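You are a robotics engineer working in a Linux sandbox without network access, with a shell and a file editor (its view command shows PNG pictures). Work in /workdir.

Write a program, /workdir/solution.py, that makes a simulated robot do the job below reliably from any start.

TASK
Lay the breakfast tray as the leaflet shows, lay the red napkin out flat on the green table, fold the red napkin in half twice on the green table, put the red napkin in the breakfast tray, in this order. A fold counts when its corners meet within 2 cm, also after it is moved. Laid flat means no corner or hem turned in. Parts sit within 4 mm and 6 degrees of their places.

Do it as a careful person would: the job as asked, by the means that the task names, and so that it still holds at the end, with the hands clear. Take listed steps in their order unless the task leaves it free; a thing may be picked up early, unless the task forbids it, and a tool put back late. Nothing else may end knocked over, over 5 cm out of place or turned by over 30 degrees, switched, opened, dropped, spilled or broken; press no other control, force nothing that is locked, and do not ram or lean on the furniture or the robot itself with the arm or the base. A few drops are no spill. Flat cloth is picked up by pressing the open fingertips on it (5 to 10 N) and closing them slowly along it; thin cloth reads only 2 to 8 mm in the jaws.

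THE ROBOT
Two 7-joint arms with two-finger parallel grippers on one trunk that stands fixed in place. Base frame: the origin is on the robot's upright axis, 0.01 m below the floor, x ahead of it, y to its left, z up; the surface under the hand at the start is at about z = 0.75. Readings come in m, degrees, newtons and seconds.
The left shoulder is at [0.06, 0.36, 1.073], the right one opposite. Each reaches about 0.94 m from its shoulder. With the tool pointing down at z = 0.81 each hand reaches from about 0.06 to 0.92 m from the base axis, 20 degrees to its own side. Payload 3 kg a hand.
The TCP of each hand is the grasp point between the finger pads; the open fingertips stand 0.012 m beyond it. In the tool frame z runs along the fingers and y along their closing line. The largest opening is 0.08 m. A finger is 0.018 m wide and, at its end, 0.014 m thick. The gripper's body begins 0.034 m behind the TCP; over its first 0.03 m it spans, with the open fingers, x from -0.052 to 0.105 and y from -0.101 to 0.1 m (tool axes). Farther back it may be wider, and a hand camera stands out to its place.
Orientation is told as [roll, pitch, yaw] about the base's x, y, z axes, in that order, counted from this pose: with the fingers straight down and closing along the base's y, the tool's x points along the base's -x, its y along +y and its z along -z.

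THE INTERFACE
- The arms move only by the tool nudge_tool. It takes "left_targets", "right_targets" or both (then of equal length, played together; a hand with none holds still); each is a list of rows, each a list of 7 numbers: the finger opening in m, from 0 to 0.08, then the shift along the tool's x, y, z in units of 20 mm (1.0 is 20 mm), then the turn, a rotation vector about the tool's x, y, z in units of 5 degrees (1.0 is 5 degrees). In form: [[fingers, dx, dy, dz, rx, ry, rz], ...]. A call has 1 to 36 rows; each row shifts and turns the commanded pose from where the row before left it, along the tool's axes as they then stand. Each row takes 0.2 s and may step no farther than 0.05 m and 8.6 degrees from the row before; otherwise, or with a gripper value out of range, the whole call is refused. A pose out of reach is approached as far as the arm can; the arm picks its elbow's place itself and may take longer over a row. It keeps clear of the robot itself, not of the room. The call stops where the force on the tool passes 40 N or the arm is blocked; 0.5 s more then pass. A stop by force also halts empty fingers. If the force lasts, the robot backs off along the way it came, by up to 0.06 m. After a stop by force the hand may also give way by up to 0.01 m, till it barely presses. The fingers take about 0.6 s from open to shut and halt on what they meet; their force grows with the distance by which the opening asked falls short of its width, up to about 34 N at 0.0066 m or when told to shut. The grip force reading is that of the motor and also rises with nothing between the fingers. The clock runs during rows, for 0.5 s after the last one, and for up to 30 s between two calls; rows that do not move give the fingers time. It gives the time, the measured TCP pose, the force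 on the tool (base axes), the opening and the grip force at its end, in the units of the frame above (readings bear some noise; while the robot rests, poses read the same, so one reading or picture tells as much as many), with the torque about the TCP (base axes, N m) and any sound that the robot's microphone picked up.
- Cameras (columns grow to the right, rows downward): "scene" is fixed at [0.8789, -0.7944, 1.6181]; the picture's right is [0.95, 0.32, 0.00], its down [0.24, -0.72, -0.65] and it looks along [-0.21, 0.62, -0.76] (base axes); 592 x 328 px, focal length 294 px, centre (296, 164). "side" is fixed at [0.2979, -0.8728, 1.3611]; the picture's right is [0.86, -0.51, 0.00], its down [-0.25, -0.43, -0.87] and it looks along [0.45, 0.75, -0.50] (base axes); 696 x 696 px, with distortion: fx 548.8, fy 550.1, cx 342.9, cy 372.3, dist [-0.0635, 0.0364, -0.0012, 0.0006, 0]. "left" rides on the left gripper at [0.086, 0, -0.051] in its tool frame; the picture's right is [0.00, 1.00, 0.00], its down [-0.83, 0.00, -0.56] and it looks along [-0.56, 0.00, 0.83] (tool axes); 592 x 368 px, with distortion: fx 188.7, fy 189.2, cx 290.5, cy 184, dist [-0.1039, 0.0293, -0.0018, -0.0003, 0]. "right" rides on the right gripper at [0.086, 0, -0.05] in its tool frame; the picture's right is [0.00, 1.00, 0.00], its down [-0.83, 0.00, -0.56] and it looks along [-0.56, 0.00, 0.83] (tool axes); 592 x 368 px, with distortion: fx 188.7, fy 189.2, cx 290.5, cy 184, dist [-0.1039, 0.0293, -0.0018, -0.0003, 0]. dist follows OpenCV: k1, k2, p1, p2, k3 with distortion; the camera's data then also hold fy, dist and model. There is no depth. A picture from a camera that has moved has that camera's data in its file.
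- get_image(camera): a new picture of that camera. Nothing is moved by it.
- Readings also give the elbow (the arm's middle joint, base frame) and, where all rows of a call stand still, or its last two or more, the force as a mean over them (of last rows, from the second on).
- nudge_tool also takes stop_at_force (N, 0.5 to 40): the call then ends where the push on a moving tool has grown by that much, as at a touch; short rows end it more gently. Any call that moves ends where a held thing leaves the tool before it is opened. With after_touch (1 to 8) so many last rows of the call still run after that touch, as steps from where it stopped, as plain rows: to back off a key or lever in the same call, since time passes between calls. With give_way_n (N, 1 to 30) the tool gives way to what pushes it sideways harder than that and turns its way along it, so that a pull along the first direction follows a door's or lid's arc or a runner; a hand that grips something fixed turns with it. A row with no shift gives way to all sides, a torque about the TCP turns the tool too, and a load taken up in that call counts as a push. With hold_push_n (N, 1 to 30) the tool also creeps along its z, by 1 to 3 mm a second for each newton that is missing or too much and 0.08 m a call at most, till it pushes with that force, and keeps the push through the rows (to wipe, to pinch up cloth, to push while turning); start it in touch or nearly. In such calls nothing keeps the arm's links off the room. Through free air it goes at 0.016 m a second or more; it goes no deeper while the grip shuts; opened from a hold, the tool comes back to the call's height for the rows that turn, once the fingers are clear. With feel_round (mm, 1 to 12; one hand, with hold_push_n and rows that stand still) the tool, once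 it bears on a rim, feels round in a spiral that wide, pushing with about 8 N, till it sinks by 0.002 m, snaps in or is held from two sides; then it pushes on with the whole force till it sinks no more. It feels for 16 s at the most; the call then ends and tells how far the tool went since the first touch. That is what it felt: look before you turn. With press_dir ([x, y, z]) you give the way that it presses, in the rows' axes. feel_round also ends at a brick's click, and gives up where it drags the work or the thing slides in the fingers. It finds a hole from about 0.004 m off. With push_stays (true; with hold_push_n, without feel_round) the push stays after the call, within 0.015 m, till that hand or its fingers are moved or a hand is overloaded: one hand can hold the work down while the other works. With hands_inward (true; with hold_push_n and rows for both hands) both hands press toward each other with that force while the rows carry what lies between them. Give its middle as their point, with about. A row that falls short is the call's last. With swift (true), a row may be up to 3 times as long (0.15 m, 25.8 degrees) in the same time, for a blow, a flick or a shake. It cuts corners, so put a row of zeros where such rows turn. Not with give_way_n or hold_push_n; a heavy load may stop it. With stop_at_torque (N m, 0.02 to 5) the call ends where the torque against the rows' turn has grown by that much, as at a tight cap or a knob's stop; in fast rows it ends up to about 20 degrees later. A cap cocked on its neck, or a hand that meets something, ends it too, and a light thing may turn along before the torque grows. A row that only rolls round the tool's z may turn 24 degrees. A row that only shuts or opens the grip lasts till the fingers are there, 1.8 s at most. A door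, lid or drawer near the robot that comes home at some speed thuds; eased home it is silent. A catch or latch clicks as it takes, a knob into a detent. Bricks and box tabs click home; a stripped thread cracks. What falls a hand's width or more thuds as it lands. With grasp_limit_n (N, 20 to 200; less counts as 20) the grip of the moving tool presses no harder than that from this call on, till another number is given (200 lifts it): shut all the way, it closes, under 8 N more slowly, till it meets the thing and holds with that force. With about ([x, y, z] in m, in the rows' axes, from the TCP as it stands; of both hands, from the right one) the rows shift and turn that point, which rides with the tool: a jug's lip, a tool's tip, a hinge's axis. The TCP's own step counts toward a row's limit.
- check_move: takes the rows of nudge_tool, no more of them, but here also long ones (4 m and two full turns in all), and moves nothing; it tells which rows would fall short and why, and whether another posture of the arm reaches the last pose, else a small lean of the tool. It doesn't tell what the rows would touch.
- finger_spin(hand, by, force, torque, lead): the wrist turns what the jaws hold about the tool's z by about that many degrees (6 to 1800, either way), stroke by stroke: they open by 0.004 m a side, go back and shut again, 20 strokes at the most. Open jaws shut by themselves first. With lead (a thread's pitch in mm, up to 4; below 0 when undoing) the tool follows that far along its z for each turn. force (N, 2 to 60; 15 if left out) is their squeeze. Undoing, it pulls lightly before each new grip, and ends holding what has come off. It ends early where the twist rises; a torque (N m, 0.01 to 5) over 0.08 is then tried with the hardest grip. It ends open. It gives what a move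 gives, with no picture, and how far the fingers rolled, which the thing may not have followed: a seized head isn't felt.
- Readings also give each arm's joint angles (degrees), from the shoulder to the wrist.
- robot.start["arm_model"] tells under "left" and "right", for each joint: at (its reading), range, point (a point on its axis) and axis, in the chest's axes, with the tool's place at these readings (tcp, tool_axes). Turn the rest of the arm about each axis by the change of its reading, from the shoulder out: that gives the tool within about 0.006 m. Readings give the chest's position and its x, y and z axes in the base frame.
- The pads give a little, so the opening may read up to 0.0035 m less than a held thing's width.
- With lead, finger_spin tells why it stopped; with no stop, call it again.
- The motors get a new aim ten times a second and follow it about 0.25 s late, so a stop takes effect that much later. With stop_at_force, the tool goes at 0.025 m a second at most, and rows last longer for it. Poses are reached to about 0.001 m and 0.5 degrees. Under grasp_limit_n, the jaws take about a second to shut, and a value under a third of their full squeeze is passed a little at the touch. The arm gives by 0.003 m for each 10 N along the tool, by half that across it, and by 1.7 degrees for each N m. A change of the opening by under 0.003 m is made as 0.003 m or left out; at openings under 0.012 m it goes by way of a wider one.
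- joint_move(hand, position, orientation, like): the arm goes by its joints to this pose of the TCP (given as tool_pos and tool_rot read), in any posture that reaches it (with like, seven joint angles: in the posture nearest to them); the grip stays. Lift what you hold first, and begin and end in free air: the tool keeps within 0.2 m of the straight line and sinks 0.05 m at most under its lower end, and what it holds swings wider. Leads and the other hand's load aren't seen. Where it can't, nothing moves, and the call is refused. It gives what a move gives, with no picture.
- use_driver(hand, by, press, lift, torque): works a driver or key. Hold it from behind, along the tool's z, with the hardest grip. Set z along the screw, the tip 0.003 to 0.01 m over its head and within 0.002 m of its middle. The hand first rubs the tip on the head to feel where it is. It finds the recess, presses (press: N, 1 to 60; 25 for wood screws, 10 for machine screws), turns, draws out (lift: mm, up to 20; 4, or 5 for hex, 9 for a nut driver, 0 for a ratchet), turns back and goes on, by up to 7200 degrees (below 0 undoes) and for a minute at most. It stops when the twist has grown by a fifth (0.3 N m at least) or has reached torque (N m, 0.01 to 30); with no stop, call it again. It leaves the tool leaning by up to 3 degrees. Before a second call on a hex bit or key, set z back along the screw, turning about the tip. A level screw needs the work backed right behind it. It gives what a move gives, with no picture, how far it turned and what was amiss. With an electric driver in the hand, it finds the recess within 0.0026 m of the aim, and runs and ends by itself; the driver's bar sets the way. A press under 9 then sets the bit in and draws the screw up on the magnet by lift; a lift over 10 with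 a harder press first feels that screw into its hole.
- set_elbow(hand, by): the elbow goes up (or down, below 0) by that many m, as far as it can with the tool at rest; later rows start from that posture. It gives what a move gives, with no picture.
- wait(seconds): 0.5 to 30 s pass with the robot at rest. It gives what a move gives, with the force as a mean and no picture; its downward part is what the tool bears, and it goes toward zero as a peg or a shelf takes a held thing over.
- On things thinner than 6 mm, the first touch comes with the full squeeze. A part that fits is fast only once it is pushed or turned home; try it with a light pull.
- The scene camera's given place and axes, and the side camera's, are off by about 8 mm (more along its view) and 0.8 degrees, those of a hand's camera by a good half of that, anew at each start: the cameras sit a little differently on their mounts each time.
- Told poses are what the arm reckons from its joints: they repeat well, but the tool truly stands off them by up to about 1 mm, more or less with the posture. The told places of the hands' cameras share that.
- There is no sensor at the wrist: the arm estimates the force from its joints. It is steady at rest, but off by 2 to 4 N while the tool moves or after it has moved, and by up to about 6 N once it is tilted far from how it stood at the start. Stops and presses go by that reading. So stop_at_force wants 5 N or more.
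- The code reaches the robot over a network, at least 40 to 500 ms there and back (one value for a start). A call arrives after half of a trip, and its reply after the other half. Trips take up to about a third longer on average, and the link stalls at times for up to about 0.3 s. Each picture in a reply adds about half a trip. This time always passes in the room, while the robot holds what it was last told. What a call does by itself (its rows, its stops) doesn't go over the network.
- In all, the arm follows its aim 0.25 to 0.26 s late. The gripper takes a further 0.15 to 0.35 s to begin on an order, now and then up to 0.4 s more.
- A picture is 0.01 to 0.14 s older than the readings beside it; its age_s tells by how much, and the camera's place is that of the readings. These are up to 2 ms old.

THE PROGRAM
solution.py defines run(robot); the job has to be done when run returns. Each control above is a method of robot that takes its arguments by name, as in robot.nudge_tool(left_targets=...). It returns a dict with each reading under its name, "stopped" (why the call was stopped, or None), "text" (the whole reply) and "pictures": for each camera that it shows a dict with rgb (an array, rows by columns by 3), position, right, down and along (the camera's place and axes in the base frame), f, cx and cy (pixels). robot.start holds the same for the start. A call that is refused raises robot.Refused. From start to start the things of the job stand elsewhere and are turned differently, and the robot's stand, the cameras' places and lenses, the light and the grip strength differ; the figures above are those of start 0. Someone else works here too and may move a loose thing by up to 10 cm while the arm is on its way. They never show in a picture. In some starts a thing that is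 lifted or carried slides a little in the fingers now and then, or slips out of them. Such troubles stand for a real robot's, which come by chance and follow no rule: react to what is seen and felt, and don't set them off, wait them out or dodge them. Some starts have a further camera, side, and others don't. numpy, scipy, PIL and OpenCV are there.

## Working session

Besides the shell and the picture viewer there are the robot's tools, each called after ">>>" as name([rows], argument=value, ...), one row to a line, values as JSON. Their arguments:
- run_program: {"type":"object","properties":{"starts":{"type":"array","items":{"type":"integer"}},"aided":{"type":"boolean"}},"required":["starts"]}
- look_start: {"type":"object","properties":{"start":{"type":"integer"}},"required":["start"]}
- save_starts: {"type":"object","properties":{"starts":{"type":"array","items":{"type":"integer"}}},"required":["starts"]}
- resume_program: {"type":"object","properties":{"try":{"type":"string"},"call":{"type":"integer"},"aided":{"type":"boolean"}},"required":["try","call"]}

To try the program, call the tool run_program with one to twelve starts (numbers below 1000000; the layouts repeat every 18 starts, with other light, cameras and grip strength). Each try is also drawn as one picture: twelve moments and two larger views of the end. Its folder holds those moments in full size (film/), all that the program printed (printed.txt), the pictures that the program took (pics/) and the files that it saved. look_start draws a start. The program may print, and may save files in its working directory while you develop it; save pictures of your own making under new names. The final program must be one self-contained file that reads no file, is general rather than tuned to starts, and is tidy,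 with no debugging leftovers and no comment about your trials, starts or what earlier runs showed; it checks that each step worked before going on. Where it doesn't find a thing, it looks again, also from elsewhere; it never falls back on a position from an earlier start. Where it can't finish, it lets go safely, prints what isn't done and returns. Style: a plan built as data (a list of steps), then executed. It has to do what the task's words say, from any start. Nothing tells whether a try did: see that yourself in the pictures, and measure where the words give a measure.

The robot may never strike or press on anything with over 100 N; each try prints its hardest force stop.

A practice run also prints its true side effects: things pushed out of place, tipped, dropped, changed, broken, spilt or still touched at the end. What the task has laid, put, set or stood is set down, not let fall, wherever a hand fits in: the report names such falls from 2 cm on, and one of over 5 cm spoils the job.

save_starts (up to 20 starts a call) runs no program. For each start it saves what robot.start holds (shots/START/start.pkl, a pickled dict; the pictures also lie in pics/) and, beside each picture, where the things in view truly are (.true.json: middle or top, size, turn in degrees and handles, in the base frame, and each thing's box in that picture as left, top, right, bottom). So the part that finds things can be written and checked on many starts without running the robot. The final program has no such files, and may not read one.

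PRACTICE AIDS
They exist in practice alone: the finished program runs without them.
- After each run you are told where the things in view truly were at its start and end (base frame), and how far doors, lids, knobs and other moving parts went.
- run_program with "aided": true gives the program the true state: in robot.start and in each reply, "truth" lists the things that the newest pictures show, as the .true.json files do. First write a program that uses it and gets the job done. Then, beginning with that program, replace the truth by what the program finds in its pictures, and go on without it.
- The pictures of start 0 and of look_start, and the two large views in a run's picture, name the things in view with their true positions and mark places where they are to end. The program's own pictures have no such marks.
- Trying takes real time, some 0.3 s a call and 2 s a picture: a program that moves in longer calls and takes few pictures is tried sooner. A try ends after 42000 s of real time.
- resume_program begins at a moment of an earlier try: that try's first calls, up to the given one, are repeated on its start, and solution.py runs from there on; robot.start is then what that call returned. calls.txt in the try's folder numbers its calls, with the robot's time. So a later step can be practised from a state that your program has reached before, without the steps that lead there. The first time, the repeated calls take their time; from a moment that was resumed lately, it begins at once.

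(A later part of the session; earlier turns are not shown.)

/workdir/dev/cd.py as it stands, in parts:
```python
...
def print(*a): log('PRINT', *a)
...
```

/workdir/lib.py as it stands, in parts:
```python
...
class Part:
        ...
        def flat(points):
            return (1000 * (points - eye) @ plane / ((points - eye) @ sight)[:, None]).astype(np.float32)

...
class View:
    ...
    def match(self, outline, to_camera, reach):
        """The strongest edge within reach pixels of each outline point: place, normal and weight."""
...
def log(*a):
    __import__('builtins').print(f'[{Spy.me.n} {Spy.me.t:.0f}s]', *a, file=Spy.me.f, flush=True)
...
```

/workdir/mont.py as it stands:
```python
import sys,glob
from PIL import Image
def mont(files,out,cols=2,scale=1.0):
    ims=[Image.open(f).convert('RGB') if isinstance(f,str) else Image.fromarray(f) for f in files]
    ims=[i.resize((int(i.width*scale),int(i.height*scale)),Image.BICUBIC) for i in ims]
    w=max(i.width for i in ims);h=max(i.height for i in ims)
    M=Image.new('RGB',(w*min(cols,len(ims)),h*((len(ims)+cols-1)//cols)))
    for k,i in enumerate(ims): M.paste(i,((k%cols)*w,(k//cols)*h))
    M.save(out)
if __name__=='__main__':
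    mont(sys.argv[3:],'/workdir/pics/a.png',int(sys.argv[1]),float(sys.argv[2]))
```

>>> run_program(starts=[56,58,59,60,62,63,65,67,87,88], aided=true)

```text
start 56: the program ran to its end; ended at 2849 s after 1387 calls; force stops 0; side effects: none; picture: runs/117_start56/film.png
truly, at the start (base frame, m): blue juice glass middle [0.755, 0.413, 0.772], turned 133.0 degrees; white egg cup middle [0.455, 0.335, 0.757], turned -88.0 degrees; small honey jar middle [0.609, 0.254, 0.754], turned -82.0 degrees; salt shaker middle [0.509, 0.405, 0.763], turned 140.0 degrees; white egg middle [0.595, 0.383, 0.751], turned 120.0 degrees; red napkin middle [0.642, 0.093, 0.753], its own corners [[0.568, 0.149, 0.74], [0.549, 0.065, 0.737], [0.634, 0.053, 0.756], [0.702, 0.159, 0.732]], 26% lying open; green table top [0.727, 0.054, 0.731], turned -80.0 degrees; breakfast tray top [0.6, -0.297, 0.737], turned -80.0 degrees; breakfast tray middle [0.633, -0.291, 0.74], turned -80.0 degrees; egg rest middle [0.411, 0.416, 0.738], turned -80.0 degrees; breakfast tray leaflet middle [0.958, -0.16, 0.864], turned -77.0 degrees
truly, at the end (base frame, m): blue juice glass middle [0.74, -0.194, 0.778], turned 124.0 degrees; white egg cup middle [0.749, -0.252, 0.763], turned -177.0 degrees; small honey jar middle [0.759, -0.307, 0.76], turned -21.0 degrees; salt shaker middle [0.769, -0.358, 0.769], turned -160.0 degrees; white egg middle [0.749, -0.252, 0.802], turned 159.0 degrees; red napkin middle [0.714, 0.049, 0.737], its own corners [[0.476, 0.017, 0.732], [0.795, -0.063, 0.732], [0.797, 0.261, 0.751], [0.803, -0.085, 0.732]], 45% lying open; green table top [0.727, 0.054, 0.731], turned -80.0 degrees; breakfast tray top [0.6, -0.298, 0.737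], turned -80.0 degrees; breakfast tray leaflet middle [0.959, -0.16, 0.864], turned -77.0 degrees; breakfast tray middle [0.634, -0.292, 0.74], turned -80.0 degrees

start 58: the program ran to its end; ended at 2806 s after 1317 calls; force stops 0; side effects: none; picture: runs/117_start58/film.png
truly, at the start (base frame, m): blue juice glass middle [0.539, 0.211, 0.771], turned -38.0 degrees; white egg cup middle [0.732, 0.215, 0.756], turned -128.0 degrees; small honey jar middle [0.532, 0.292, 0.753], turned -101.0 degrees; salt shaker middle [0.619, 0.324, 0.762], turned -69.0 degrees; white egg middle [0.762, 0.306, 0.75], turned -45.0 degrees; red napkin middle [0.632, -0.028, 0.752], its own corners [[0.583, 0.066, 0.731], [0.535, -0.026, 0.739], [0.603, -0.16, 0.731], [0.708, 0.006, 0.731]], 28% lying open; green table top [0.744, -0.025, 0.73], turned -96.0 degrees; breakfast tray top [0.527, -0.33, 0.736], turned -96.0 degrees; breakfast tray middle [0.561, -0.333, 0.739], turned -96.0 degrees; egg rest middle [0.538, 0.408, 0.737], turned -96.0 degrees; breakfast tray leaflet middle [0.937, -0.257, 0.863], turned -94.0 degrees
truly, at the end (base frame, m): blue juice glass middle [0.689, -0.266, 0.777], turned -38.0 degrees; white egg cup middle [0.682, -0.325, 0.762], turned 127.0 degrees; small honey jar middle [0.677, -0.381, 0.759], turned -56.0 degrees; salt shaker middle [0.671, -0.433, 0.768], turned -24.0 degrees; white egg middle [0.683, -0.325, 0.801], turned 144.0 degrees; red napkin middle [0.617, 0.051, 0.732], its own corners [[0.817, 0.222, 0.731], [0.45, 0.228, 0.746], [0.418, -0.124, 0.733], [0.783, -0.14, 0.741]], 97% lying open; green table top [0.744, -0.025, 0.73], turned -96.0 degrees; breakfast tray top [0.527, -0.33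, 0.736], turned -96.0 degrees; breakfast tray middle [0.561, -0.333, 0.739], turned -96.0 degrees; egg rest middle [0.538, 0.408, 0.737], turned -96.0 degrees; breakfast tray leaflet middle [0.938, -0.257, 0.863], turned -95.0 degrees

start 59: the program ran to its end; ended at 2807 s after 1255 calls; force stops 0; side effects: none; picture: runs/117_start59/film.png
truly, at the start (base frame, m): blue juice glass middle [0.608, 0.106, 0.773], turned 62.0 degrees; white egg cup middle [0.808, 0.168, 0.758], turned 113.0 degrees; small honey jar middle [0.694, 0.241, 0.755], turned -146.0 degrees; salt shaker middle [0.564, 0.214, 0.764], turned -49.0 degrees; white egg middle [0.412, 0.123, 0.752], turned 116.0 degrees; red napkin middle [0.566, -0.08, 0.753], its own corners [[0.534, 0.01, 0.736], [0.477, -0.071, 0.735], [0.527, -0.112, 0.757], [0.64, -0.084, 0.733]], 25% lying open; green table top [0.666, -0.147, 0.732], turned -101.0 degrees; breakfast tray top [0.422, -0.43, 0.738], turned -101.0 degrees; breakfast tray middle [0.455, -0.437, 0.741], turned -101.0 degrees; breakfast tray leaflet middle [0.816, -0.408, 0.865], turned -103.0 degrees; egg rest middle [0.5, 0.304, 0.739], turned -101.0 degrees
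truly, at the end (base frame, m): blue juice glass middle [0.589, -0.383, 0.779], turned 62.0 degrees; white egg cup middle [0.578, -0.44, 0.764], turned -8.0 degrees; small honey jar middle [0.566, -0.497, 0.761], turned -126.0 degrees; salt shaker middle [0.556, -0.547, 0.77], turned -19.0 degrees; white egg middle [0.578, -0.44, 0.802], turned 139.0 degrees; red napkin middle [0.682, -0.036, 0.738], its own corners [[0.829, 0.147, 0.743], [0.684, -0.17, 0.767], [0.661, -0.256, 0.733], [0.49, 0.07, 0.733]], 61% lying open; green table top [0.666, -0.147, 0.732], turned -101.0 degrees; breakfast tray top [0.422, -0.43, 0.738], turned -101.0 degrees; breakfast tray leaflet middle [0.816, -0.408, 0.865], turned -103.0 degrees; egg rest middle [0.5, 0.304, 0.739], turned -101.0 degrees

start 60: the program ran to its end; ended at 2818 s after 1325 calls; force stops 0; side effects: none; picture: runs/117_start60/film.png
truly, at the start (base frame, m): blue juice glass middle [0.812, -0.028, 0.775], turned 33.0 degrees; white egg cup middle [0.561, 0.148, 0.76], turned -75.0 degrees; small honey jar middle [0.54, 0.062, 0.757], turned -172.0 degrees; salt shaker middle [0.746, 0.219, 0.766], turned 164.0 degrees; white egg middle [0.477, 0.208, 0.754], turned 14.0 degrees; red napkin middle [0.666, -0.08, 0.757], its own corners [[0.629, 0.014, 0.735], [0.575, -0.072, 0.736], [0.631, -0.118, 0.785], [0.732, -0.069, 0.735]], 25% lying open; green table top [0.704, -0.141, 0.734], turned -100.0 degrees; breakfast tray top [0.468, -0.431, 0.74], turned -100.0 degrees; egg rest middle [0.526, 0.305, 0.741], turned -100.0 degrees; breakfast tray middle [0.502, -0.437, 0.743], turned -100.0 degrees
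truly, at the end (base frame, m): blue juice glass middle [0.634, -0.379, 0.781], turned 110.0 degrees; white egg cup middle [0.625, -0.437, 0.766], turned 166.0 degrees; small honey jar middle [0.615, -0.494, 0.763], turned -112.0 degrees; salt shaker middle [0.606, -0.545, 0.772], turned -135.0 degrees; white egg middle [0.625, -0.437, 0.804], turned -159.0 degrees; red napkin middle [0.635, 0.126, 0.735], its own corners [[0.841, 0.155, 0.735], [0.835, 0.149, 0.735], [0.518, -0.047, 0.737], [0.523, -0.046, 0.737]], 52% lying open; green table top [0.704, -0.141, 0.734], turned -100.0 degrees; breakfast tray top [0.469, -0.431, 0.74], turned -100.0 degrees; egg rest middle [0.526, 0.305, 0.741], turned -100.0 degrees

start 62: the program ran to its end; ended at 2817 s after 1158 calls; force stops 0; side effects: none; picture: runs/117_start62/film.png
truly, at the start (base frame, m): blue juice glass middle [0.684, 0.289, 0.778], turned -95.0 degrees; white egg cup middle [0.555, 0.289, 0.763], turned -84.0 degrees; small honey jar middle [0.484, 0.189, 0.76], turned -155.0 degrees; salt shaker middle [0.777, 0.237, 0.769], turned 175.0 degrees; white egg middle [0.412, 0.023, 0.757], turned 4.0 degrees; red napkin middle [0.546, -0.047, 0.758], its own corners [[0.501, 0.039, 0.738], [0.456, -0.044, 0.744], [0.526, -0.077, 0.779], [0.648, -0.014, 0.738]], 27% lying open; green table top [0.648, -0.122, 0.737], turned -95.0 degrees; breakfast tray top [0.436, -0.429, 0.743], turned -95.0 degrees; breakfast tray middle [0.469, -0.432, 0.746], turned -95.0 degrees; egg rest middle [0.435, 0.309, 0.744], turned -95.0 degrees; breakfast tray leaflet middle [0.852, -0.369, 0.87], turned -97.0 degrees
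truly, at the end (base frame, m): blue juice glass middle [0.596, -0.363, 0.784], turned -95.0 degrees; white egg cup middle [0.592, -0.422, 0.769], turned 174.0 degrees; small honey jar middle [0.586, -0.479, 0.766], turned -111.0 degrees; salt shaker middle [0.581, -0.531, 0.775], turned -141.0 degrees; white egg middle [0.592, -0.422, 0.807], turned 145.0 degrees; red napkin middle [0.582, -0.017, 0.739], its own corners [[0.788, 0.121, 0.749], [0.697, -0.186, 0.743], [0.359, -0.146, 0.738], [0.464, 0.178, 0.738]], 93% lying open; green table top [0.648, -0.122, 0.737], turned -95.0 degrees; breakfast tray top [0.435, -0.429, 0.743], turned -95.0 degrees; egg rest middle [0.435, 0.309, 0.744], turned -95.0 degrees; breakfast tray middle [0.469, -0.432, 0.746], turned -95.0 degrees

start 63: the program ran to its end; ended at 2836 s after 1278 calls; force stops 0; side effects: none; picture: runs/117_start63/film.png
truly, at the start (base frame, m): blue juice glass middle [0.584, 0.149, 0.789], turned -14.0 degrees; white egg cup middle [0.763, 0.372, 0.774], turned -86.0 degrees; small honey jar middle [0.684, 0.113, 0.771], turned 65.0 degrees; salt shaker middle [0.529, 0.282, 0.78], turned 170.0 degrees; white egg middle [0.365, 0.164, 0.768], turned 11.0 degrees; red napkin middle [0.54, -0.046, 0.768], its own corners [[0.482, 0.032, 0.749], [0.451, -0.057, 0.751], [0.503, -0.097, 0.757], [0.655, -0.046, 0.749]], 28% lying open; green table top [0.649, -0.058, 0.748], turned -86.0 degrees; breakfast tray top [0.489, -0.396, 0.754], turned -86.0 degrees; egg rest middle [0.369, 0.332, 0.755], turned -86.0 degrees; breakfast tray middle [0.523, -0.394, 0.757], turned -86.0 degrees; breakfast tray leaflet middle [0.883, -0.261, 0.881], turned -88.0 degrees
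truly, at the end (base frame, m): blue juice glass middle [0.639, -0.305, 0.795], turned -20.0 degrees; white egg cup middle [0.643, -0.365, 0.78], turned 154.0 degrees; small honey jar middle [0.647, -0.421, 0.777], turned 110.0 degrees; salt shaker middle [0.65, -0.473, 0.786], turned -145.0 degrees; white egg middle [0.643, -0.365, 0.819], turned 154.0 degrees; red napkin middle [0.511, 0.205, 0.753], its own corners [[0.552, 0.271, 0.749], [0.335, 0.037, 0.767], [0.684, 0.038, 0.754], [0.616, 0.332, 0.749]], 69% lying open; green table top [0.649, -0.058, 0.748], turned -86.0 degrees; breakfast tray top [0.489, -0.396, 0.754], turned -86.0 degrees; breakfast tray leaflet middle [0.883, -0.261, 0.881], turned -88.0 degrees; egg rest middle [0.369, 0.332, 0.755], turned -86.0 degrees

start 65: the program ran to its end; ended at 2874 s after 1183 calls; force stops 0; side effects: none; picture: runs/117_start65/film.png
truly, at the start (base frame, m): blue juice glass middle [0.69, 0.158, 0.777], turned 138.0 degrees; white egg cup middle [0.7, 0.368, 0.762], turned 107.0 degrees; small honey jar middle [0.317, 0.18, 0.759], turned 57.0 degrees; salt shaker middle [0.509, 0.31, 0.768], turned 9.0 degrees; white egg middle [0.595, 0.274, 0.756], turned -123.0 degrees; red napkin middle [0.553, 0.045, 0.756], its own corners [[0.477, 0.12, 0.748], [0.458, 0.016, 0.739], [0.521, -0.022, 0.757], [0.635, 0.11, 0.736]], 26% lying open; green table top [0.617, 0.005, 0.736], turned -84.0 degrees; breakfast tray top [0.471, -0.339, 0.742], turned -84.0 degrees; breakfast tray leaflet middle [0.846, -0.22, 0.868], turned -89.0 degrees; egg rest middle [0.323, 0.384, 0.743], turned -84.0 degrees; breakfast tray middle [0.505, -0.335, 0.745], turned -84.0 degrees
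truly, at the end (base frame, m): blue juice glass middle [0.615, -0.243, 0.783], turned 138.0 degrees; white egg cup middle [0.622, -0.301, 0.768], turned 4.0 degrees; small honey jar middle [0.629, -0.358, 0.765], turned 102.0 degrees; salt shaker middle [0.635, -0.41, 0.774], turned 55.0 degrees; white egg middle [0.622, -0.301, 0.806], turned 156.0 degrees; red napkin middle [0.693, 0.131, 0.741], its own corners [[0.468, 0.146, 0.736], [0.709, 0.24, 0.741], [0.661, 0.221, 0.736], [0.729, -0.114, 0.736]], 58% lying open; green table top [0.617, 0.005, 0.736], turned -84.0 degrees; breakfast tray top [0.471, -0.339, 0.742], turned -84.0 degrees; breakfast tray leaflet middle [0.846, -0.22, 0.868], turned -89.0 degrees

start 67: the program ran to its end; ended at 2801 s after 1333 calls; force stops 0; side effects: none; picture: runs/117_start67/film.png
truly, at the start (base frame, m): blue juice glass middle [0.501, 0.172, 0.772], turned -94.0 degrees; white egg cup middle [0.742, 0.306, 0.757], turned 131.0 degrees; small honey jar middle [0.677, 0.501, 0.754], turned 96.0 degrees; salt shaker middle [0.489, 0.397, 0.763], turned 104.0 degrees; white egg middle [0.442, 0.244, 0.751], turned 108.0 degrees; red napkin middle [0.569, 0.08, 0.753], its own corners [[0.497, 0.145, 0.731], [0.503, 0.043, 0.735], [0.58, -0.041, 0.731], [0.648, 0.176, 0.731]], 29% lying open; green table top [0.722, 0.068, 0.731], turned -85.0 degrees; breakfast tray top [0.564, -0.271, 0.737], turned -85.0 degrees; egg rest middle [0.439, 0.456, 0.738], turned -85.0 degrees; breakfast tray middle [0.598, -0.268, 0.74], turned -85.0 degrees
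truly, at the end (base frame, m): blue juice glass middle [0.713, -0.179, 0.778], turned -127.0 degrees; white egg cup middle [0.717, -0.238, 0.763], turned 26.0 degrees; small honey jar middle [0.721, -0.295, 0.76], turned 112.0 degrees; salt shaker middle [0.726, -0.348, 0.769], turned 150.0 degrees; white egg middle [0.717, -0.238, 0.801], turned 155.0 degrees; red napkin middle [0.605, 0.113, 0.732], its own corners [[0.77, -0.092, 0.737], [0.8, 0.273, 0.744], [0.443, 0.322, 0.737], [0.412, -0.035, 0.743]], 98% lying open; green table top [0.722, 0.068, 0.731], turned -85.0 degrees; breakfast tray top [0.564, -0.271, 0.737], turned -85.0 degrees; breakfast tray middle [0.598, -0.268, 0.74], turned -85.0 degrees; breakfast tray leaflet middle [0.963, -0.117, 0.863], turned -85.0 degrees; egg rest middle [0.439, 0.456, 0.738], turned -85.0 degrees

start 87: the program ran to its end; ended at 2855 s after 1328 calls; force stops 0; side effects: none; picture: runs/117_start87/film.png
truly, at the start (base frame, m): blue juice glass middle [0.49, 0.337, 0.788], turned -174.0 degrees; white egg cup middle [0.555, 0.174, 0.773], turned -148.0 degrees; small honey jar middle [0.376, 0.054, 0.77], turned -19.0 degrees; salt shaker middle [0.727, 0.175, 0.779], turned 178.0 degrees; white egg middle [0.378, 0.264, 0.783], turned -64.0 degrees; red napkin middle [0.498, -0.021, 0.769], its own corners [[0.467, 0.069, 0.748], [0.398, -0.027, 0.754], [0.472, -0.067, 0.773], [0.604, 0.018, 0.748]], 26% lying open; green table top [0.615, -0.088, 0.747], turned -96.0 degrees; breakfast tray top [0.401, -0.394, 0.753], turned -96.0 degrees; egg rest middle [0.378, 0.264, 0.754], turned -64.0 degrees; breakfast tray leaflet middle [0.826, -0.344, 0.88], turned -95.0 degrees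; breakfast tray middle [0.435, -0.397, 0.756], turned -96.0 degrees
truly, at the end (base frame, m): blue juice glass middle [0.562, -0.329, 0.794], turned -173.0 degrees; white egg cup middle [0.558, -0.388, 0.779], turned 107.0 degrees; small honey jar middle [0.551, -0.445, 0.776], turned 71.0 degrees; salt shaker middle [0.547, -0.498, 0.785], turned -137.0 degrees; white egg middle [0.558, -0.388, 0.818], turned -4.0 degrees; red napkin middle [0.483, -0.036, 0.752], its own corners [[0.408, -0.136, 0.748], [0.408, -0.138, 0.757], [0.394, -0.113, 0.75], [0.403, -0.103, 0.762]], 27% lying open; green table top [0.615, -0.088, 0.747], turned -96.0 degrees; breakfast tray top [0.401, -0.394, 0.753], turned -96.0 degrees; egg rest middle [0.378, 0.263, 0.754], turned -64.0 degrees; breakfast tray middle [0.435, -0.397, 0.756], turned -96.0 degrees

start 88: the program ran to its end; ended at 2821 s after 1302 calls; force stops 0; side effects: none; picture: runs/117_start88/film.png
truly, at the start (base frame, m): blue juice glass middle [0.547, -0.073, 0.774], turned -153.0 degrees; white egg cup middle [0.672, 0.115, 0.759], turned 38.0 degrees; small honey jar middle [0.32, 0.161, 0.756], turned -108.0 degrees; salt shaker middle [0.397, -0.092, 0.765], turned 39.0 degrees; white egg middle [0.46, 0.041, 0.753], turned 99.0 degrees; red napkin middle [0.55, -0.278, 0.753], its own corners [[0.537, -0.172, 0.734], [0.448, -0.267, 0.741], [0.504, -0.334, 0.763], [0.629, -0.262, 0.734]], 26% lying open; green table top [0.607, -0.263, 0.733], turned -95.0 degrees; breakfast tray top [0.396, -0.571, 0.739], turned -95.0 degrees; breakfast tray middle [0.43, -0.574, 0.742], turned -95.0 degrees; egg rest middle [0.393, 0.167, 0.74], turned -95.0 degrees; breakfast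 tray leaflet middle [0.79, -0.514, 0.866], turned -89.0 degrees
truly, at the end (base frame, m): blue juice glass middle [0.557, -0.505, 0.78], turned -154.0 degrees; white egg cup middle [0.553, -0.564, 0.765], turned -66.0 degrees; small honey jar middle [0.546, -0.621, 0.762], turned -64.0 degrees; salt shaker middle [0.543, -0.673, 0.771], turned 84.0 degrees; white egg middle [0.553, -0.564, 0.804], turned 145.0 degrees; red napkin middle [0.583, -0.05, 0.737], its own corners [[0.474, -0.257, 0.734], [0.8, -0.191, 0.735], [0.715, 0.16, 0.746], [0.364, 0.078, 0.736]], 90% lying open; green table top [0.607, -0.263, 0.733], turned -95.0 degrees; breakfast tray top [0.396, -0.571, 0.739], turned -95.0 degrees; egg rest middle [0.393, 0.167, 0.74], turned -95.0 degrees; breakfast tray leaflet middle [0.77, -0.52, 0.866], turned -83.0 degrees
```

```bash
cd /workdir && cp -r src src_old11 && python3 sq.py 117
```

```text
56: one=.35 272Sv xr 293Sv=.62 319S^ xl 341S^=.82 367Sv=.98 393S^=.99 433Cv=.97 @ 467S^ xl 503Cv=.98 | 544F1 [9,11]=.52 | 569F2 [63]=.28 <is askew> one=.49 627Cv=.63 647Sv=.88 673S^ xl 694S^=.8 @ 733C^=.87 @ 765C^=.94 @ 798S^=.92 @ 856Cv=.76 877C^=.96 897Cv=.96 921C^ <lie flat>=.96 962Cv=.96 | 980F1 [20,42]=.51 | 1006F2 xr [358] | 1030F2 @ 1050C^ [366] <this fold>=.37 1081S^=.42 1107Sv=.64 @ 1146C^=.95 | 1187F1 [7,26]=.51 | 1212F2 [57]=.29 <is askew> one=.32 1274S^=.28 1303Sv=.46 1330S^=.47 1359S^=.45
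58: one=.27 254S^ stall=.5 @ 295S^=.83 322Sv=.97 372C^=.99 392Cv=.9 | 452F1 [3,26]=.52 | 477F2 [28]=.26 DONE26@1097 one=.42 595S^=.44 624Sv=.72 @ 662C^=.95 | 703F1 [2,3]=.52 | 728F2 [27]=.26 <is askew> one=.33 788S^=.7 815Cv=.95 | 845F1 [11,34]=.51 | 870F2 xr [380] | 894F2 xr [358] | 925F2 [45]=.28 <is askew> one=.22 one=.2 one=.41 1022S^=.31 1051S^=.73 1076Cv=.94 | 1106F1 [15,17]=.51 | 1131F2 [51]=.28 <is askew> one=.35 1188S^=.45 1216C^=.3 1239Sv=.8 1265C^=.96 1299Cv=.97
59: one=.34 248S^ stall=.43 279Sv=.45 305S^=.45 334Cv=.78 @ 367C^=.97 389Cv=.96 410S^ <lie flat>=.93 @ 470C^=.94 491Cv xl 512Sv xr 533Cv=.83 553S^=.86 579Cv=.9 @ 613C^=.99 647Cv=.94 @ 688Cv=.73 709C^=.83 730Sv xr 751Sv=.97 791C^=.95 824S^=.83 852Cv=.83 875S^=.86 902C^=.77 923C^=.73 944Sv <lie flat>=.88 @ 990C^=.94 1024Cv=.97 | 1063F1 [4,4]=.51 | 1088F2 [47]=.28 <is askew> one=.32 1146S^ stall=.39 1176S^=.37 1207S^ xl 1228S^=.61
60: one=.27 337S^ stall=.38 369S^=.29 398S^=.71 425Sv=.87 451S^=.94 502Cv=.94 @ @ 568S^ <lie flat>=.87 603Sv=.87 @ 641Cv xl 664S^=.98 | 701F1 [1,4]=.52 | 726F2 [31]=.28 <is askew> one=.36 784S^=.32 812S^ xl 833S^ xl 854S^=.57 881Sv xl 902Sv=.9 927S^ stall=.85 @ 968C^ xr @ 1035C^=.98 1056Cv=.89 @ @ 1101Cv xr 1146Cv=.9 1179S^=.97 1218Cv=.98 @ 1262C^=.95 | 1302F1 [5,8]=.52
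62: one=.37 265S^=.44 294Sv=.52 @ 334C^=.95 @ 377S^=.29 407S^ <measured one> 434S^ stall=.38 465S^=.56 494Sv=.74 @ @ 543C^=.92 576Sv=.94 624C^=.97 645Cv=.91 666Sv <lie flat>=.77 700C^=.97 | 718F1 [4,5]=.52 | 745F2 [71]=.28 <is askew> one=.27 806S^=.39 833Sv xr 854S^ stall=.58 882Sv=.78 908S^=.85 934Sv xl 967Sv=.91 993C^=.82 @ 1025C^=.89 @ 1058Sv=.9 1085C^=.86 @ 1118Cv=.8 1139C^=.93
63: one=.32 235S^=.49 266Cv=.89 328C^=.99 361Cv=.96 @ 403S^ stall=.97 466Cv=.97 | 484F1 [4,6]=.52 | 510F2 [35]=.26 <is askew> one=.33 570Cv=.47 595Cv=.98 @ @ 648S^=.96 697Cv=.98 @ 741C^=.91 762Cv xr @ @ 808S^=.78 835Sv stall=.98 877C^=.86 @ 909C^=.92 931Cv=.85 965Sv=.88 | 1031F1 [12,39]=.53 <is askew> @ 1081S^=.4 1110Sv=.52 1139C^=.98 | 1169F1 [8,12]=.52 | 1195F2 [60]=.3 <is askew> one=.48 1254Sv=.69
65: one=.44 248S^=.54 274Cv=.94 | 314F1 [7,7]=.52 | 339F2 [59]=.28 <is askew> one=.51 400S^=.56 427Sv=.84 453C^=.93 474C^=.82 495Sv xl 516Sv=.81 542C^ xl @ @ 587S^=.93 614Cv=.94 668C^=.98 711C^=.78 732Cv=.96 | 772F1 [8,10]=.52 | 797F2 [11]=.25 DONE12@2098 one=.59 914Sv=.77 940S^=.93 966Cv=.94 @ 1000C^=.86 @ 1034S^=.95 | 1070F1 [5,7]=.52 | 1096F2 [33]=.27 <is askew> one=.31 1156S^=.58
67: one=.25 stall one=.3 one=.29 one=.28 311S^=.42 341Cv xl 362Sv=.52 391Sv=.54 420Sv=.94 446S^=.92 515Cv=.94 547C^ xl 603C^=.97 638C^=.74 @ @ 680S^=.42 @no 711Sv stall=.46 742S^=.43 @ @no 785Sv=.45 @no 814S^=.45 @ @no 856Sv <lie flat>=.44 894S^=.46 923Sv=.62 949S^ xr one=.41 987S^=.57 1016Sv=.81 1042S^=.88 1068Cv=.92 1112C^=.86 @ 1145C^=.9 @ 1178C^ <lie flat>=.89 @ 1222Sv=.72 1248C^=.92 @ 1281C^=.96 1315Cv=.98
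87: one=.48 218S^=.54 246S^=.69 272Sv xr 293Sv=.93 365C^=.97 @ 399C^=.93 420Sv=.94 | 478F1 [2,9]=.52 | 503F2 [34]=.26 <is askew> one=.31 561Sv=.61 587S^ xr 608Sv=.63 634S^=.96 673Cv=.97 705C^=.99 726Cv=.98 758C^=.98 789C^=.74 811Sv xr 832Sv=.94 | 880F1 [21,25]=.52 | 908F2 [59] <is rumpled> one=.21 one=.34 994Sv=.63 1020C^=.94 1075Cv=.95 | 1114F1 [13,21]=.51 | 1140F2 [56]=.3 <is askew> one=.41 1202C^=.85 @ 1237C^=.96 | 1267F1 [4,21]=.52 | 1293F2 [36]=.27
88: one=.34 190S^=.33 219S^=.39 248Sv=.84 @ 287C^=.98 308Cv=.97 | 326F1 [4,13]=.51 | 352F2 [23]=.25 DONE21@920 one=.32 469S^=.57 496Cv=.88 @ 529C^=.91 592Cv xl xr one=.36 675S^=.47 703Sv=.84 @ 741C^=.96 773Cv=.93 816Cv=.92 @ 881S^=.91 @ 931S^ <lie flat>=.91 987Cv stall=.98 1010Cv=.82 1031C^ xl 1055C^ xl 1076C^=.97 | 1106F1 [3,4]=.51 | 1132F2 xr [344] | 1165F2 [31]=.27 <is askew> one=.29 1222S^ xl 1243S^ stall=.71 @ 1284C^=.9
```

```bash
cd /workdir && for d in runs/117_*; do grep -hE "FLAT|CHECK|CYCLE|FOLD 2" $d/log.txt | sed "s/spread_napkin ('FLAT'.*\]\], /FLAT /; s/,//g; s/ [0-9]*s\]//; s/  */ /g" | sed "s/^/${d: -2} /" | cut -c1-110; done
```

```text
56 [544 FLAT 0.99 11))
56 [566 CHECK 1 True [186 376 189 376] 2 [3 3 5 3] [11 375 368 369 363 9]
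56 [569 FOLD 2 0 B
56 [594 CHECK 2 False [182 180 215 190] 16 [ 7 5 7 11] [36 63 55 34 21 18]
56 [980 FLAT 0.96 14))
56 [1003 CHECK 1 True [186 375 187 367] 6 [ 3 14 9 8] [20 352 365 358 369 42]
56 [1006 FOLD 2 0 B
56 [1030 FOLD 2 1 B
56 [1187 FLAT 0.99 16))
56 [1209 CHECK 1 True [189 377 176 374] 5 [6 6 5 1] [355 374 7 26 350 368]
56 [1212 FOLD 2 0 C
56 [1239 CHECK 2 False [200 198 204 180] 18 [ 3 15 14 2] [57 29 34 29 56 35]
58 [452 FLAT 0.98 14))
58 [474 CHECK 1 True [189 375 189 370] 4 [3 2 5 2] [3 373 357 374 357 26]
58 [477 FOLD 2 0 C
58 [505 CHECK 2 True [190 187 191 182] 2 [5 4 6 7] [7 6 28 12 28 23]
58 [518 CHECK 2 True [186 187 184 183] 2 [4 4 3 6] [6 6 27 12 28 23]
58 [559 CHECK 3 True [177 190 191 178] 4 [3 4 5 4] [4 5 26 7 25 24]
58 [561 CYCLE [4 5 26 7 25 24]
58 [703 FLAT 1.0 8))
58 [725 CHECK 1 True [186 373 187 372] 3 [3 6 5 2] [367 369 3 2 369 371]
58 [728 FOLD 2 0 C
58 [756 CHECK 2 False [185 191 199 182] 5 [ 8 4 14 7] [18 27 7 11 13 21]
58 [845 FLAT 0.98 11))
58 [867 CHECK 1 True [188 382 179 373] 12 [ 2 3 15 5] [11 382 349 372 339 34]
58 [870 FOLD 2 0 B
58 [894 FOLD 2 1 B
58 [925 FOLD 2 2 B
58 [950 CHECK 2 False [188 196 200 180] 10 [ 4 5 11 6] [42 17 21 42 45 13]
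58 [1106 FLAT 0.98 12))
58 [1128 CHECK 1 True [187 371 180 374] 8 [2 1 7 1] [366 377 15 17 352 364]
58 [1131 FOLD 2 0 B
58 [1156 CHECK 2 False [190 185 198 192] 10 [ 9 4 11 9] [47 10 15 46 51 21]
59 [1063 FLAT 0.98 9))
59 [1085 CHECK 1 True [184 373 186 374] 3 [ 3 2 11 2] [4 369 367 370 368 4]
59 [1088 FOLD 2 0 B
59 [1114 CHECK 2 False [186 175 220 188] 15 [ 8 4 16 6] [4 47 6 43 5 41]
60 [701 FLAT 0.99 10))
60 [723 CHECK 1 True [183 373 190 374] 3 [3 2 5 2] [370 368 1 4 369 367]
60 [726 FOLD 2 0 B
60 [752 CHECK 2 False [190 183 201 186] 5 [ 7 4 14 10] [13 19 31 7 27 23]
60 [1302 FLAT 0.99 8))
62 [718 FLAT 0.97 12))
62 [742 CHECK 1 True [185 373 185 375] 3 [3 2 7 3] [5 374 370 368 365 4]
62 [745 FOLD 2 0 B
62 [771 CHECK 2 False [182 174 234 183] 23 [ 6 9 16 16] [25 71 18 46 17 57]
63 [484 FLAT 0.97 17))
63 [507 CHECK 1 True [184 375 189 372] 2 [3 2 4 3] [4 373 376 374 376 6]
63 [510 FOLD 2 0 C
63 [538 CHECK 2 False [193 205 185 181] 15 [11 22 4 5] [16 19 18 35 33 5]
63 [1031 FLAT 0.95 18))
63 [1054 CHECK 1 False [181 385 210 369] 10 [ 2 3 23 2] [357 386 12 39 346 374]
63 [1169 FLAT 1.0 15))
63 [1192 CHECK 1 True [187 377 185 377] 3 [3 6 4 4] [372 379 8 12 366 373]
63 [1195 FOLD 2 0 B
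63 [1220 CHECK 2 False [225 164 203 185] 13 [7 3 3 3] [46 49 60 5 25 21]
65 [314 FLAT 1.0 16))
65 [336 CHECK 1 True [184 377 187 374] 2 [3 5 3 2] [372 377 7 7 371 376]
65 [339 FOLD 2 0 C
65 [366 CHECK 2 False [232 162 174 189] 14 [15 7 2 3] [10 59 8 50 2 51]
65 [772 FLAT 0.99 16))
65 [794 CHECK 1 True [186 380 185 376] 2 [3 6 7 3] [8 380 371 372 363 10]
65 [797 FOLD 2 0 C
65 [824 CHECK 2 kept [198 193 172 178] 3 [8 9 6 4] [7 11 9 4 7 8]
65 [838 CHECK 2 kept [190 193 166 179] 2 [6 7 6 2] [7 11 8 4 7 8]
65 [879 CHECK 3 kept [195 195 173 178] 4 [5 9 3 8] [6 10 12 4 11 11]
65 [881 CYCLE [6 10 12 4 11 11]
65 [1070 FLAT 0.99 10))
65 [1093 CHECK 1 True [185 373 188 376] 2 [4 1 3 2] [366 371 7 5 368 373]
65 [1096 FOLD 2 0 C
65 [1123 CHECK 2 False [188 188 205 185] 5 [ 7 4 19 9] [10 23 33 15 26 21]
87 [478 FLAT 0.99 8))
87 [500 CHECK 1 True [185 372 187 374] 3 [4 1 3 2] [373 374 9 2 367 369]
87 [503 FOLD 2 0 B
87 [529 CHECK 2 False [165 195 207 182] 13 [ 4 6 20 12] [22 32 21 34 17 17]
87 [880 FLAT 1.0 12))
87 [905 CHECK 1 True [187 378 186 371] 5 [3 7 4 2] [358 378 21 25 345 365]
87 [908 FOLD 2 0 C
87 [1114 FLAT 0.98 13))
87 [1137 CHECK 1 True [188 373 188 369] 4 [3 8 8 2] [13 370 353 370 353 21]
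87 [1140 FOLD 2 0 B
87 [1166 CHECK 2 False [215 177 196 185] 25 [13 14 14 4] [14 39 29 41 39 56]
87 [1267 FLAT 1.0 9))
87 [1290 CHECK 1 True [187 372 187 370] 3 [3 1 7 2] [4 371 362 373 364 21]
87 [1293 FOLD 2 0 C
88 [326 FLAT 0.97 12))
88 [349 CHECK 1 True [183 369 183 372] 6 [0 6 3 1] [13 370 369 369 368 4]
88 [352 FOLD 2 0 B
88 [377 CHECK 2 True [177 186 185 178] 7 [ 5 9 4 13] [11 8 14 8 23 20]
88 [391 CHECK 2 True [175 189 180 183] 3 [ 4 10 2 8] [10 9 14 8 22 21]
88 [434 CHECK 3 kept [181 198 176 181] 9 [2 7 9 2] [8 13 15 9 21 21]
88 [436 CYCLE [8 13 15 9 21 21]
88 [1106 FLAT 0.99 9))
88 [1129 CHECK 1 True [184 370 185 375] 2 [3 2 3 4] [370 373 3 4 371 375]
88 [1132 FOLD 2 0 B
88 [1165 FOLD 2 1 B
88 [1190 CHECK 2 False [191 196 197 182] 14 [ 7 17 11 5] [21 16 31 9 30 23]
```

```bash
cd /workdir
cat > f3.py <<'E'
"""f3.py RUN: second folds; |x| of corners bottom to top at F0, FS, F1; z when hanging; result"""
import re,glob,sys,numpy as np
for f in sorted(glob.glob(f'runs/{sys.argv[1]}_start*/log.txt')):
    on=False; s=f.split('start')[1].split('/')[0]
    for l in open(f):
        m=re.match(r'\[(\d+) (\d+)s\] (.*)',l)
        if not m: continue
        n,t,x=m.groups()
        if x.startswith('FOLD 2'): on=True; D={'n':n,'v':x[-1]}
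        elif x.startswith(('FOLD 1','HANG2','hang_by_one')): on=False
        A=lambda:np.array(eval(re.search(r'\[\[.*\]\]',x).group(0)))
        if x.startswith('F0') and not on and abs(A()[:,:2]).min()>120: a=A(); lower=a[:,0]>0; face='+' if np.cross(a[1]-a[0],a[2]-a[1])[2]>0 else '-'
        if not on: continue
        k=x.split()[0]
        if k in('F0','FS','F1','FH','push_over'): D[k]=A(); D[k+'g']=x.split(']]')[1].strip()
        if k=='FS': D['O']=x.split()[1]
        if k=='FOLDED' and 'push_over' in D:
            fr=D['F0'][:,0]>0; o=np.argsort(np.where(fr,lower*1,3-lower*1))
            R=lambda v:' '.join(str(q) for q in v[o]); G=lambda g:eval(D[g+'g'])[::1 if D['O']=='left' else -1]; X=lambda k:abs(D[k][:,0])
            print(s,D['n'],D['v'],face,''.join(str(k+1) for k in o),*G('F1'),'| x',R(X('F0')),'| d',R(X('F0')-X('FS')),'>',R(X('F0')-X('F1')),'| z',R(D['FH'][:,2]),'| x',R(X('push_over')),'y',R(abs(D['push_over'][:,1])),'|',max(eval(x[7:])))
E
python3 f3.py 117; python3 - <<'E'
import glob,numpy as np,cv2
from PIL import Image
from mont import mont
ims=[]
for f in sorted(glob.glob('runs/117*/shot_*.png')):
    a=np.array(Image.open(f))[20:280,50:310].copy(); cv2.putText(a,f.split('start')[1][:2]+' '+f[-8:-4],(4,24),0,.8,(255,255,255),2); ims.append(a)
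mont(ims,'pics/a.png',10,.7)
E
```

```text
56 569 B + 3412 5.2 2.6 | x 188 181 187 181 | d 27 27 29 29 > 39 37 17 17 | z 51 51 9 42 | x 137 139 187 156 y 105 90 67 79 | 63
56 1212 C + 4123 3.2 5.8 | x 184 190 165 184 | d 29 29 29 31 > 47 27 45 47 | z 54 28 58 49 | x 107 140 114 125 y 130 125 74 101 | 57
58 477 C + 3412 3.2 3.0 | x 185 169 188 188 | d 28 28 31 31 > 37 38 45 38 | z 47 57 46 46 | x 139 130 145 150 y 102 81 105 101 | 28
58 728 C - 1432 3.5 3.0 | x 181 183 188 186 | d 28 28 31 29 > 37 37 29 36 | z 54 55 32 47 | x 129 134 153 144 y 102 98 92 99 | 27
58 925 B + 3412 3.0 3.0 | x 192 171 188 166 | d 28 28 30 32 > 27 28 25 31 | z 26 30 19 55 | x 162 160 171 134 y 73 67 85 103 | 45
58 1131 B + 2341 3.0 3.5 | x 177 188 175 189 | d 28 25 29 30 > 35 27 21 22 | z 57 23 24 22 | x 114 160 160 160 y 91 92 71 84 | 51
59 1088 B - 4321 3.1 3.1 | x 183 185 185 185 | d 31 31 30 31 > 36 28 38 38 | z 53 17 51 53 | x 140 172 140 136 y 95 71 99 100 | 47
60 726 B - 1432 3.0 3.0 | x 182 182 185 188 | d 25 26 28 30 > 37 29 38 40 | z 52 35 36 42 | x 126 134 143 139 y 106 75 96 102 | 31
62 745 B - 4321 3.1 2.7 | x 186 190 179 184 | d 27 26 28 29 > 22 18 37 66 | z 48 4 37 61 | x 131 181 146 127 y 92 63 93 110 | 71
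63 510 C + 1234 3.3 2.6 | x 188 188 185 188 | d 28 26 30 31 > 40 31 40 43 | z 49 49 49 49 | x 132 140 130 130 y 109 95 128 126 | 35
63 1195 B + 3214 3.0 3.0 | x 186 179 193 187 | d 29 28 25 28 > 38 34 20 38 | z 40 42 1 44 | x 143 146 191 140 y 84 80 73 105 | 60
65 339 C + 1432 2.6 3.2 | x 185 183 193 188 | d 30 28 32 31 > 39 35 18 40 | z 42 42 1 41 | x 140 147 190 148 y 98 93 67 92 | 59
65 797 C - 1234 3.2 2.9 | x 189 182 191 181 | d 29 24 27 27 > 39 32 43 40 | z 45 42 43 50 | x 141 146 148 140 y 87 82 78 78 | 11
65 1096 C - 1432 2.9 2.9 | x 183 185 188 183 | d 25 27 27 28 > 32 29 28 34 | z 46 31 29 50 | x 134 142 152 140 y 101 69 87 95 | 33
87 503 B - 3214 2.7 3.5 | x 185 184 189 184 | d 29 25 31 30 > 36 22 27 40 | z 37 23 19 42 | x 146 151 170 149 y 88 55 67 72 | 34
87 1140 B + 3412 2.7 2.3 | x 188 171 182 182 | d 28 24 31 31 > 39 14 41 42 | z 38 7 38 43 | x 141 179 151 141 y 123 84 86 85 | 56
87 1293 C + 1234 3.1 2.7 | x 182 184 188 179 | d 28 28 31 32 > 41 44 47 47 | z 58 55 51 66 | x 124 123 140 132 y 126 128 104 93 | 36
88 352 B + 2143 3.9 3.0 | x 183 185 184 185 | d 31 31 28 29 > 37 36 35 38 | z 47 37 36 47 | x 133 143 151 139 y 90 88 76 91 | 23
88 1165 B + 2341 3.0 2.8 | x 184 174 186 185 | d 28 28 30 31 > 34 27 34 43 | z 50 49 48 54 | x 132 141 158 147 y 92 92 77 107 | 31
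```

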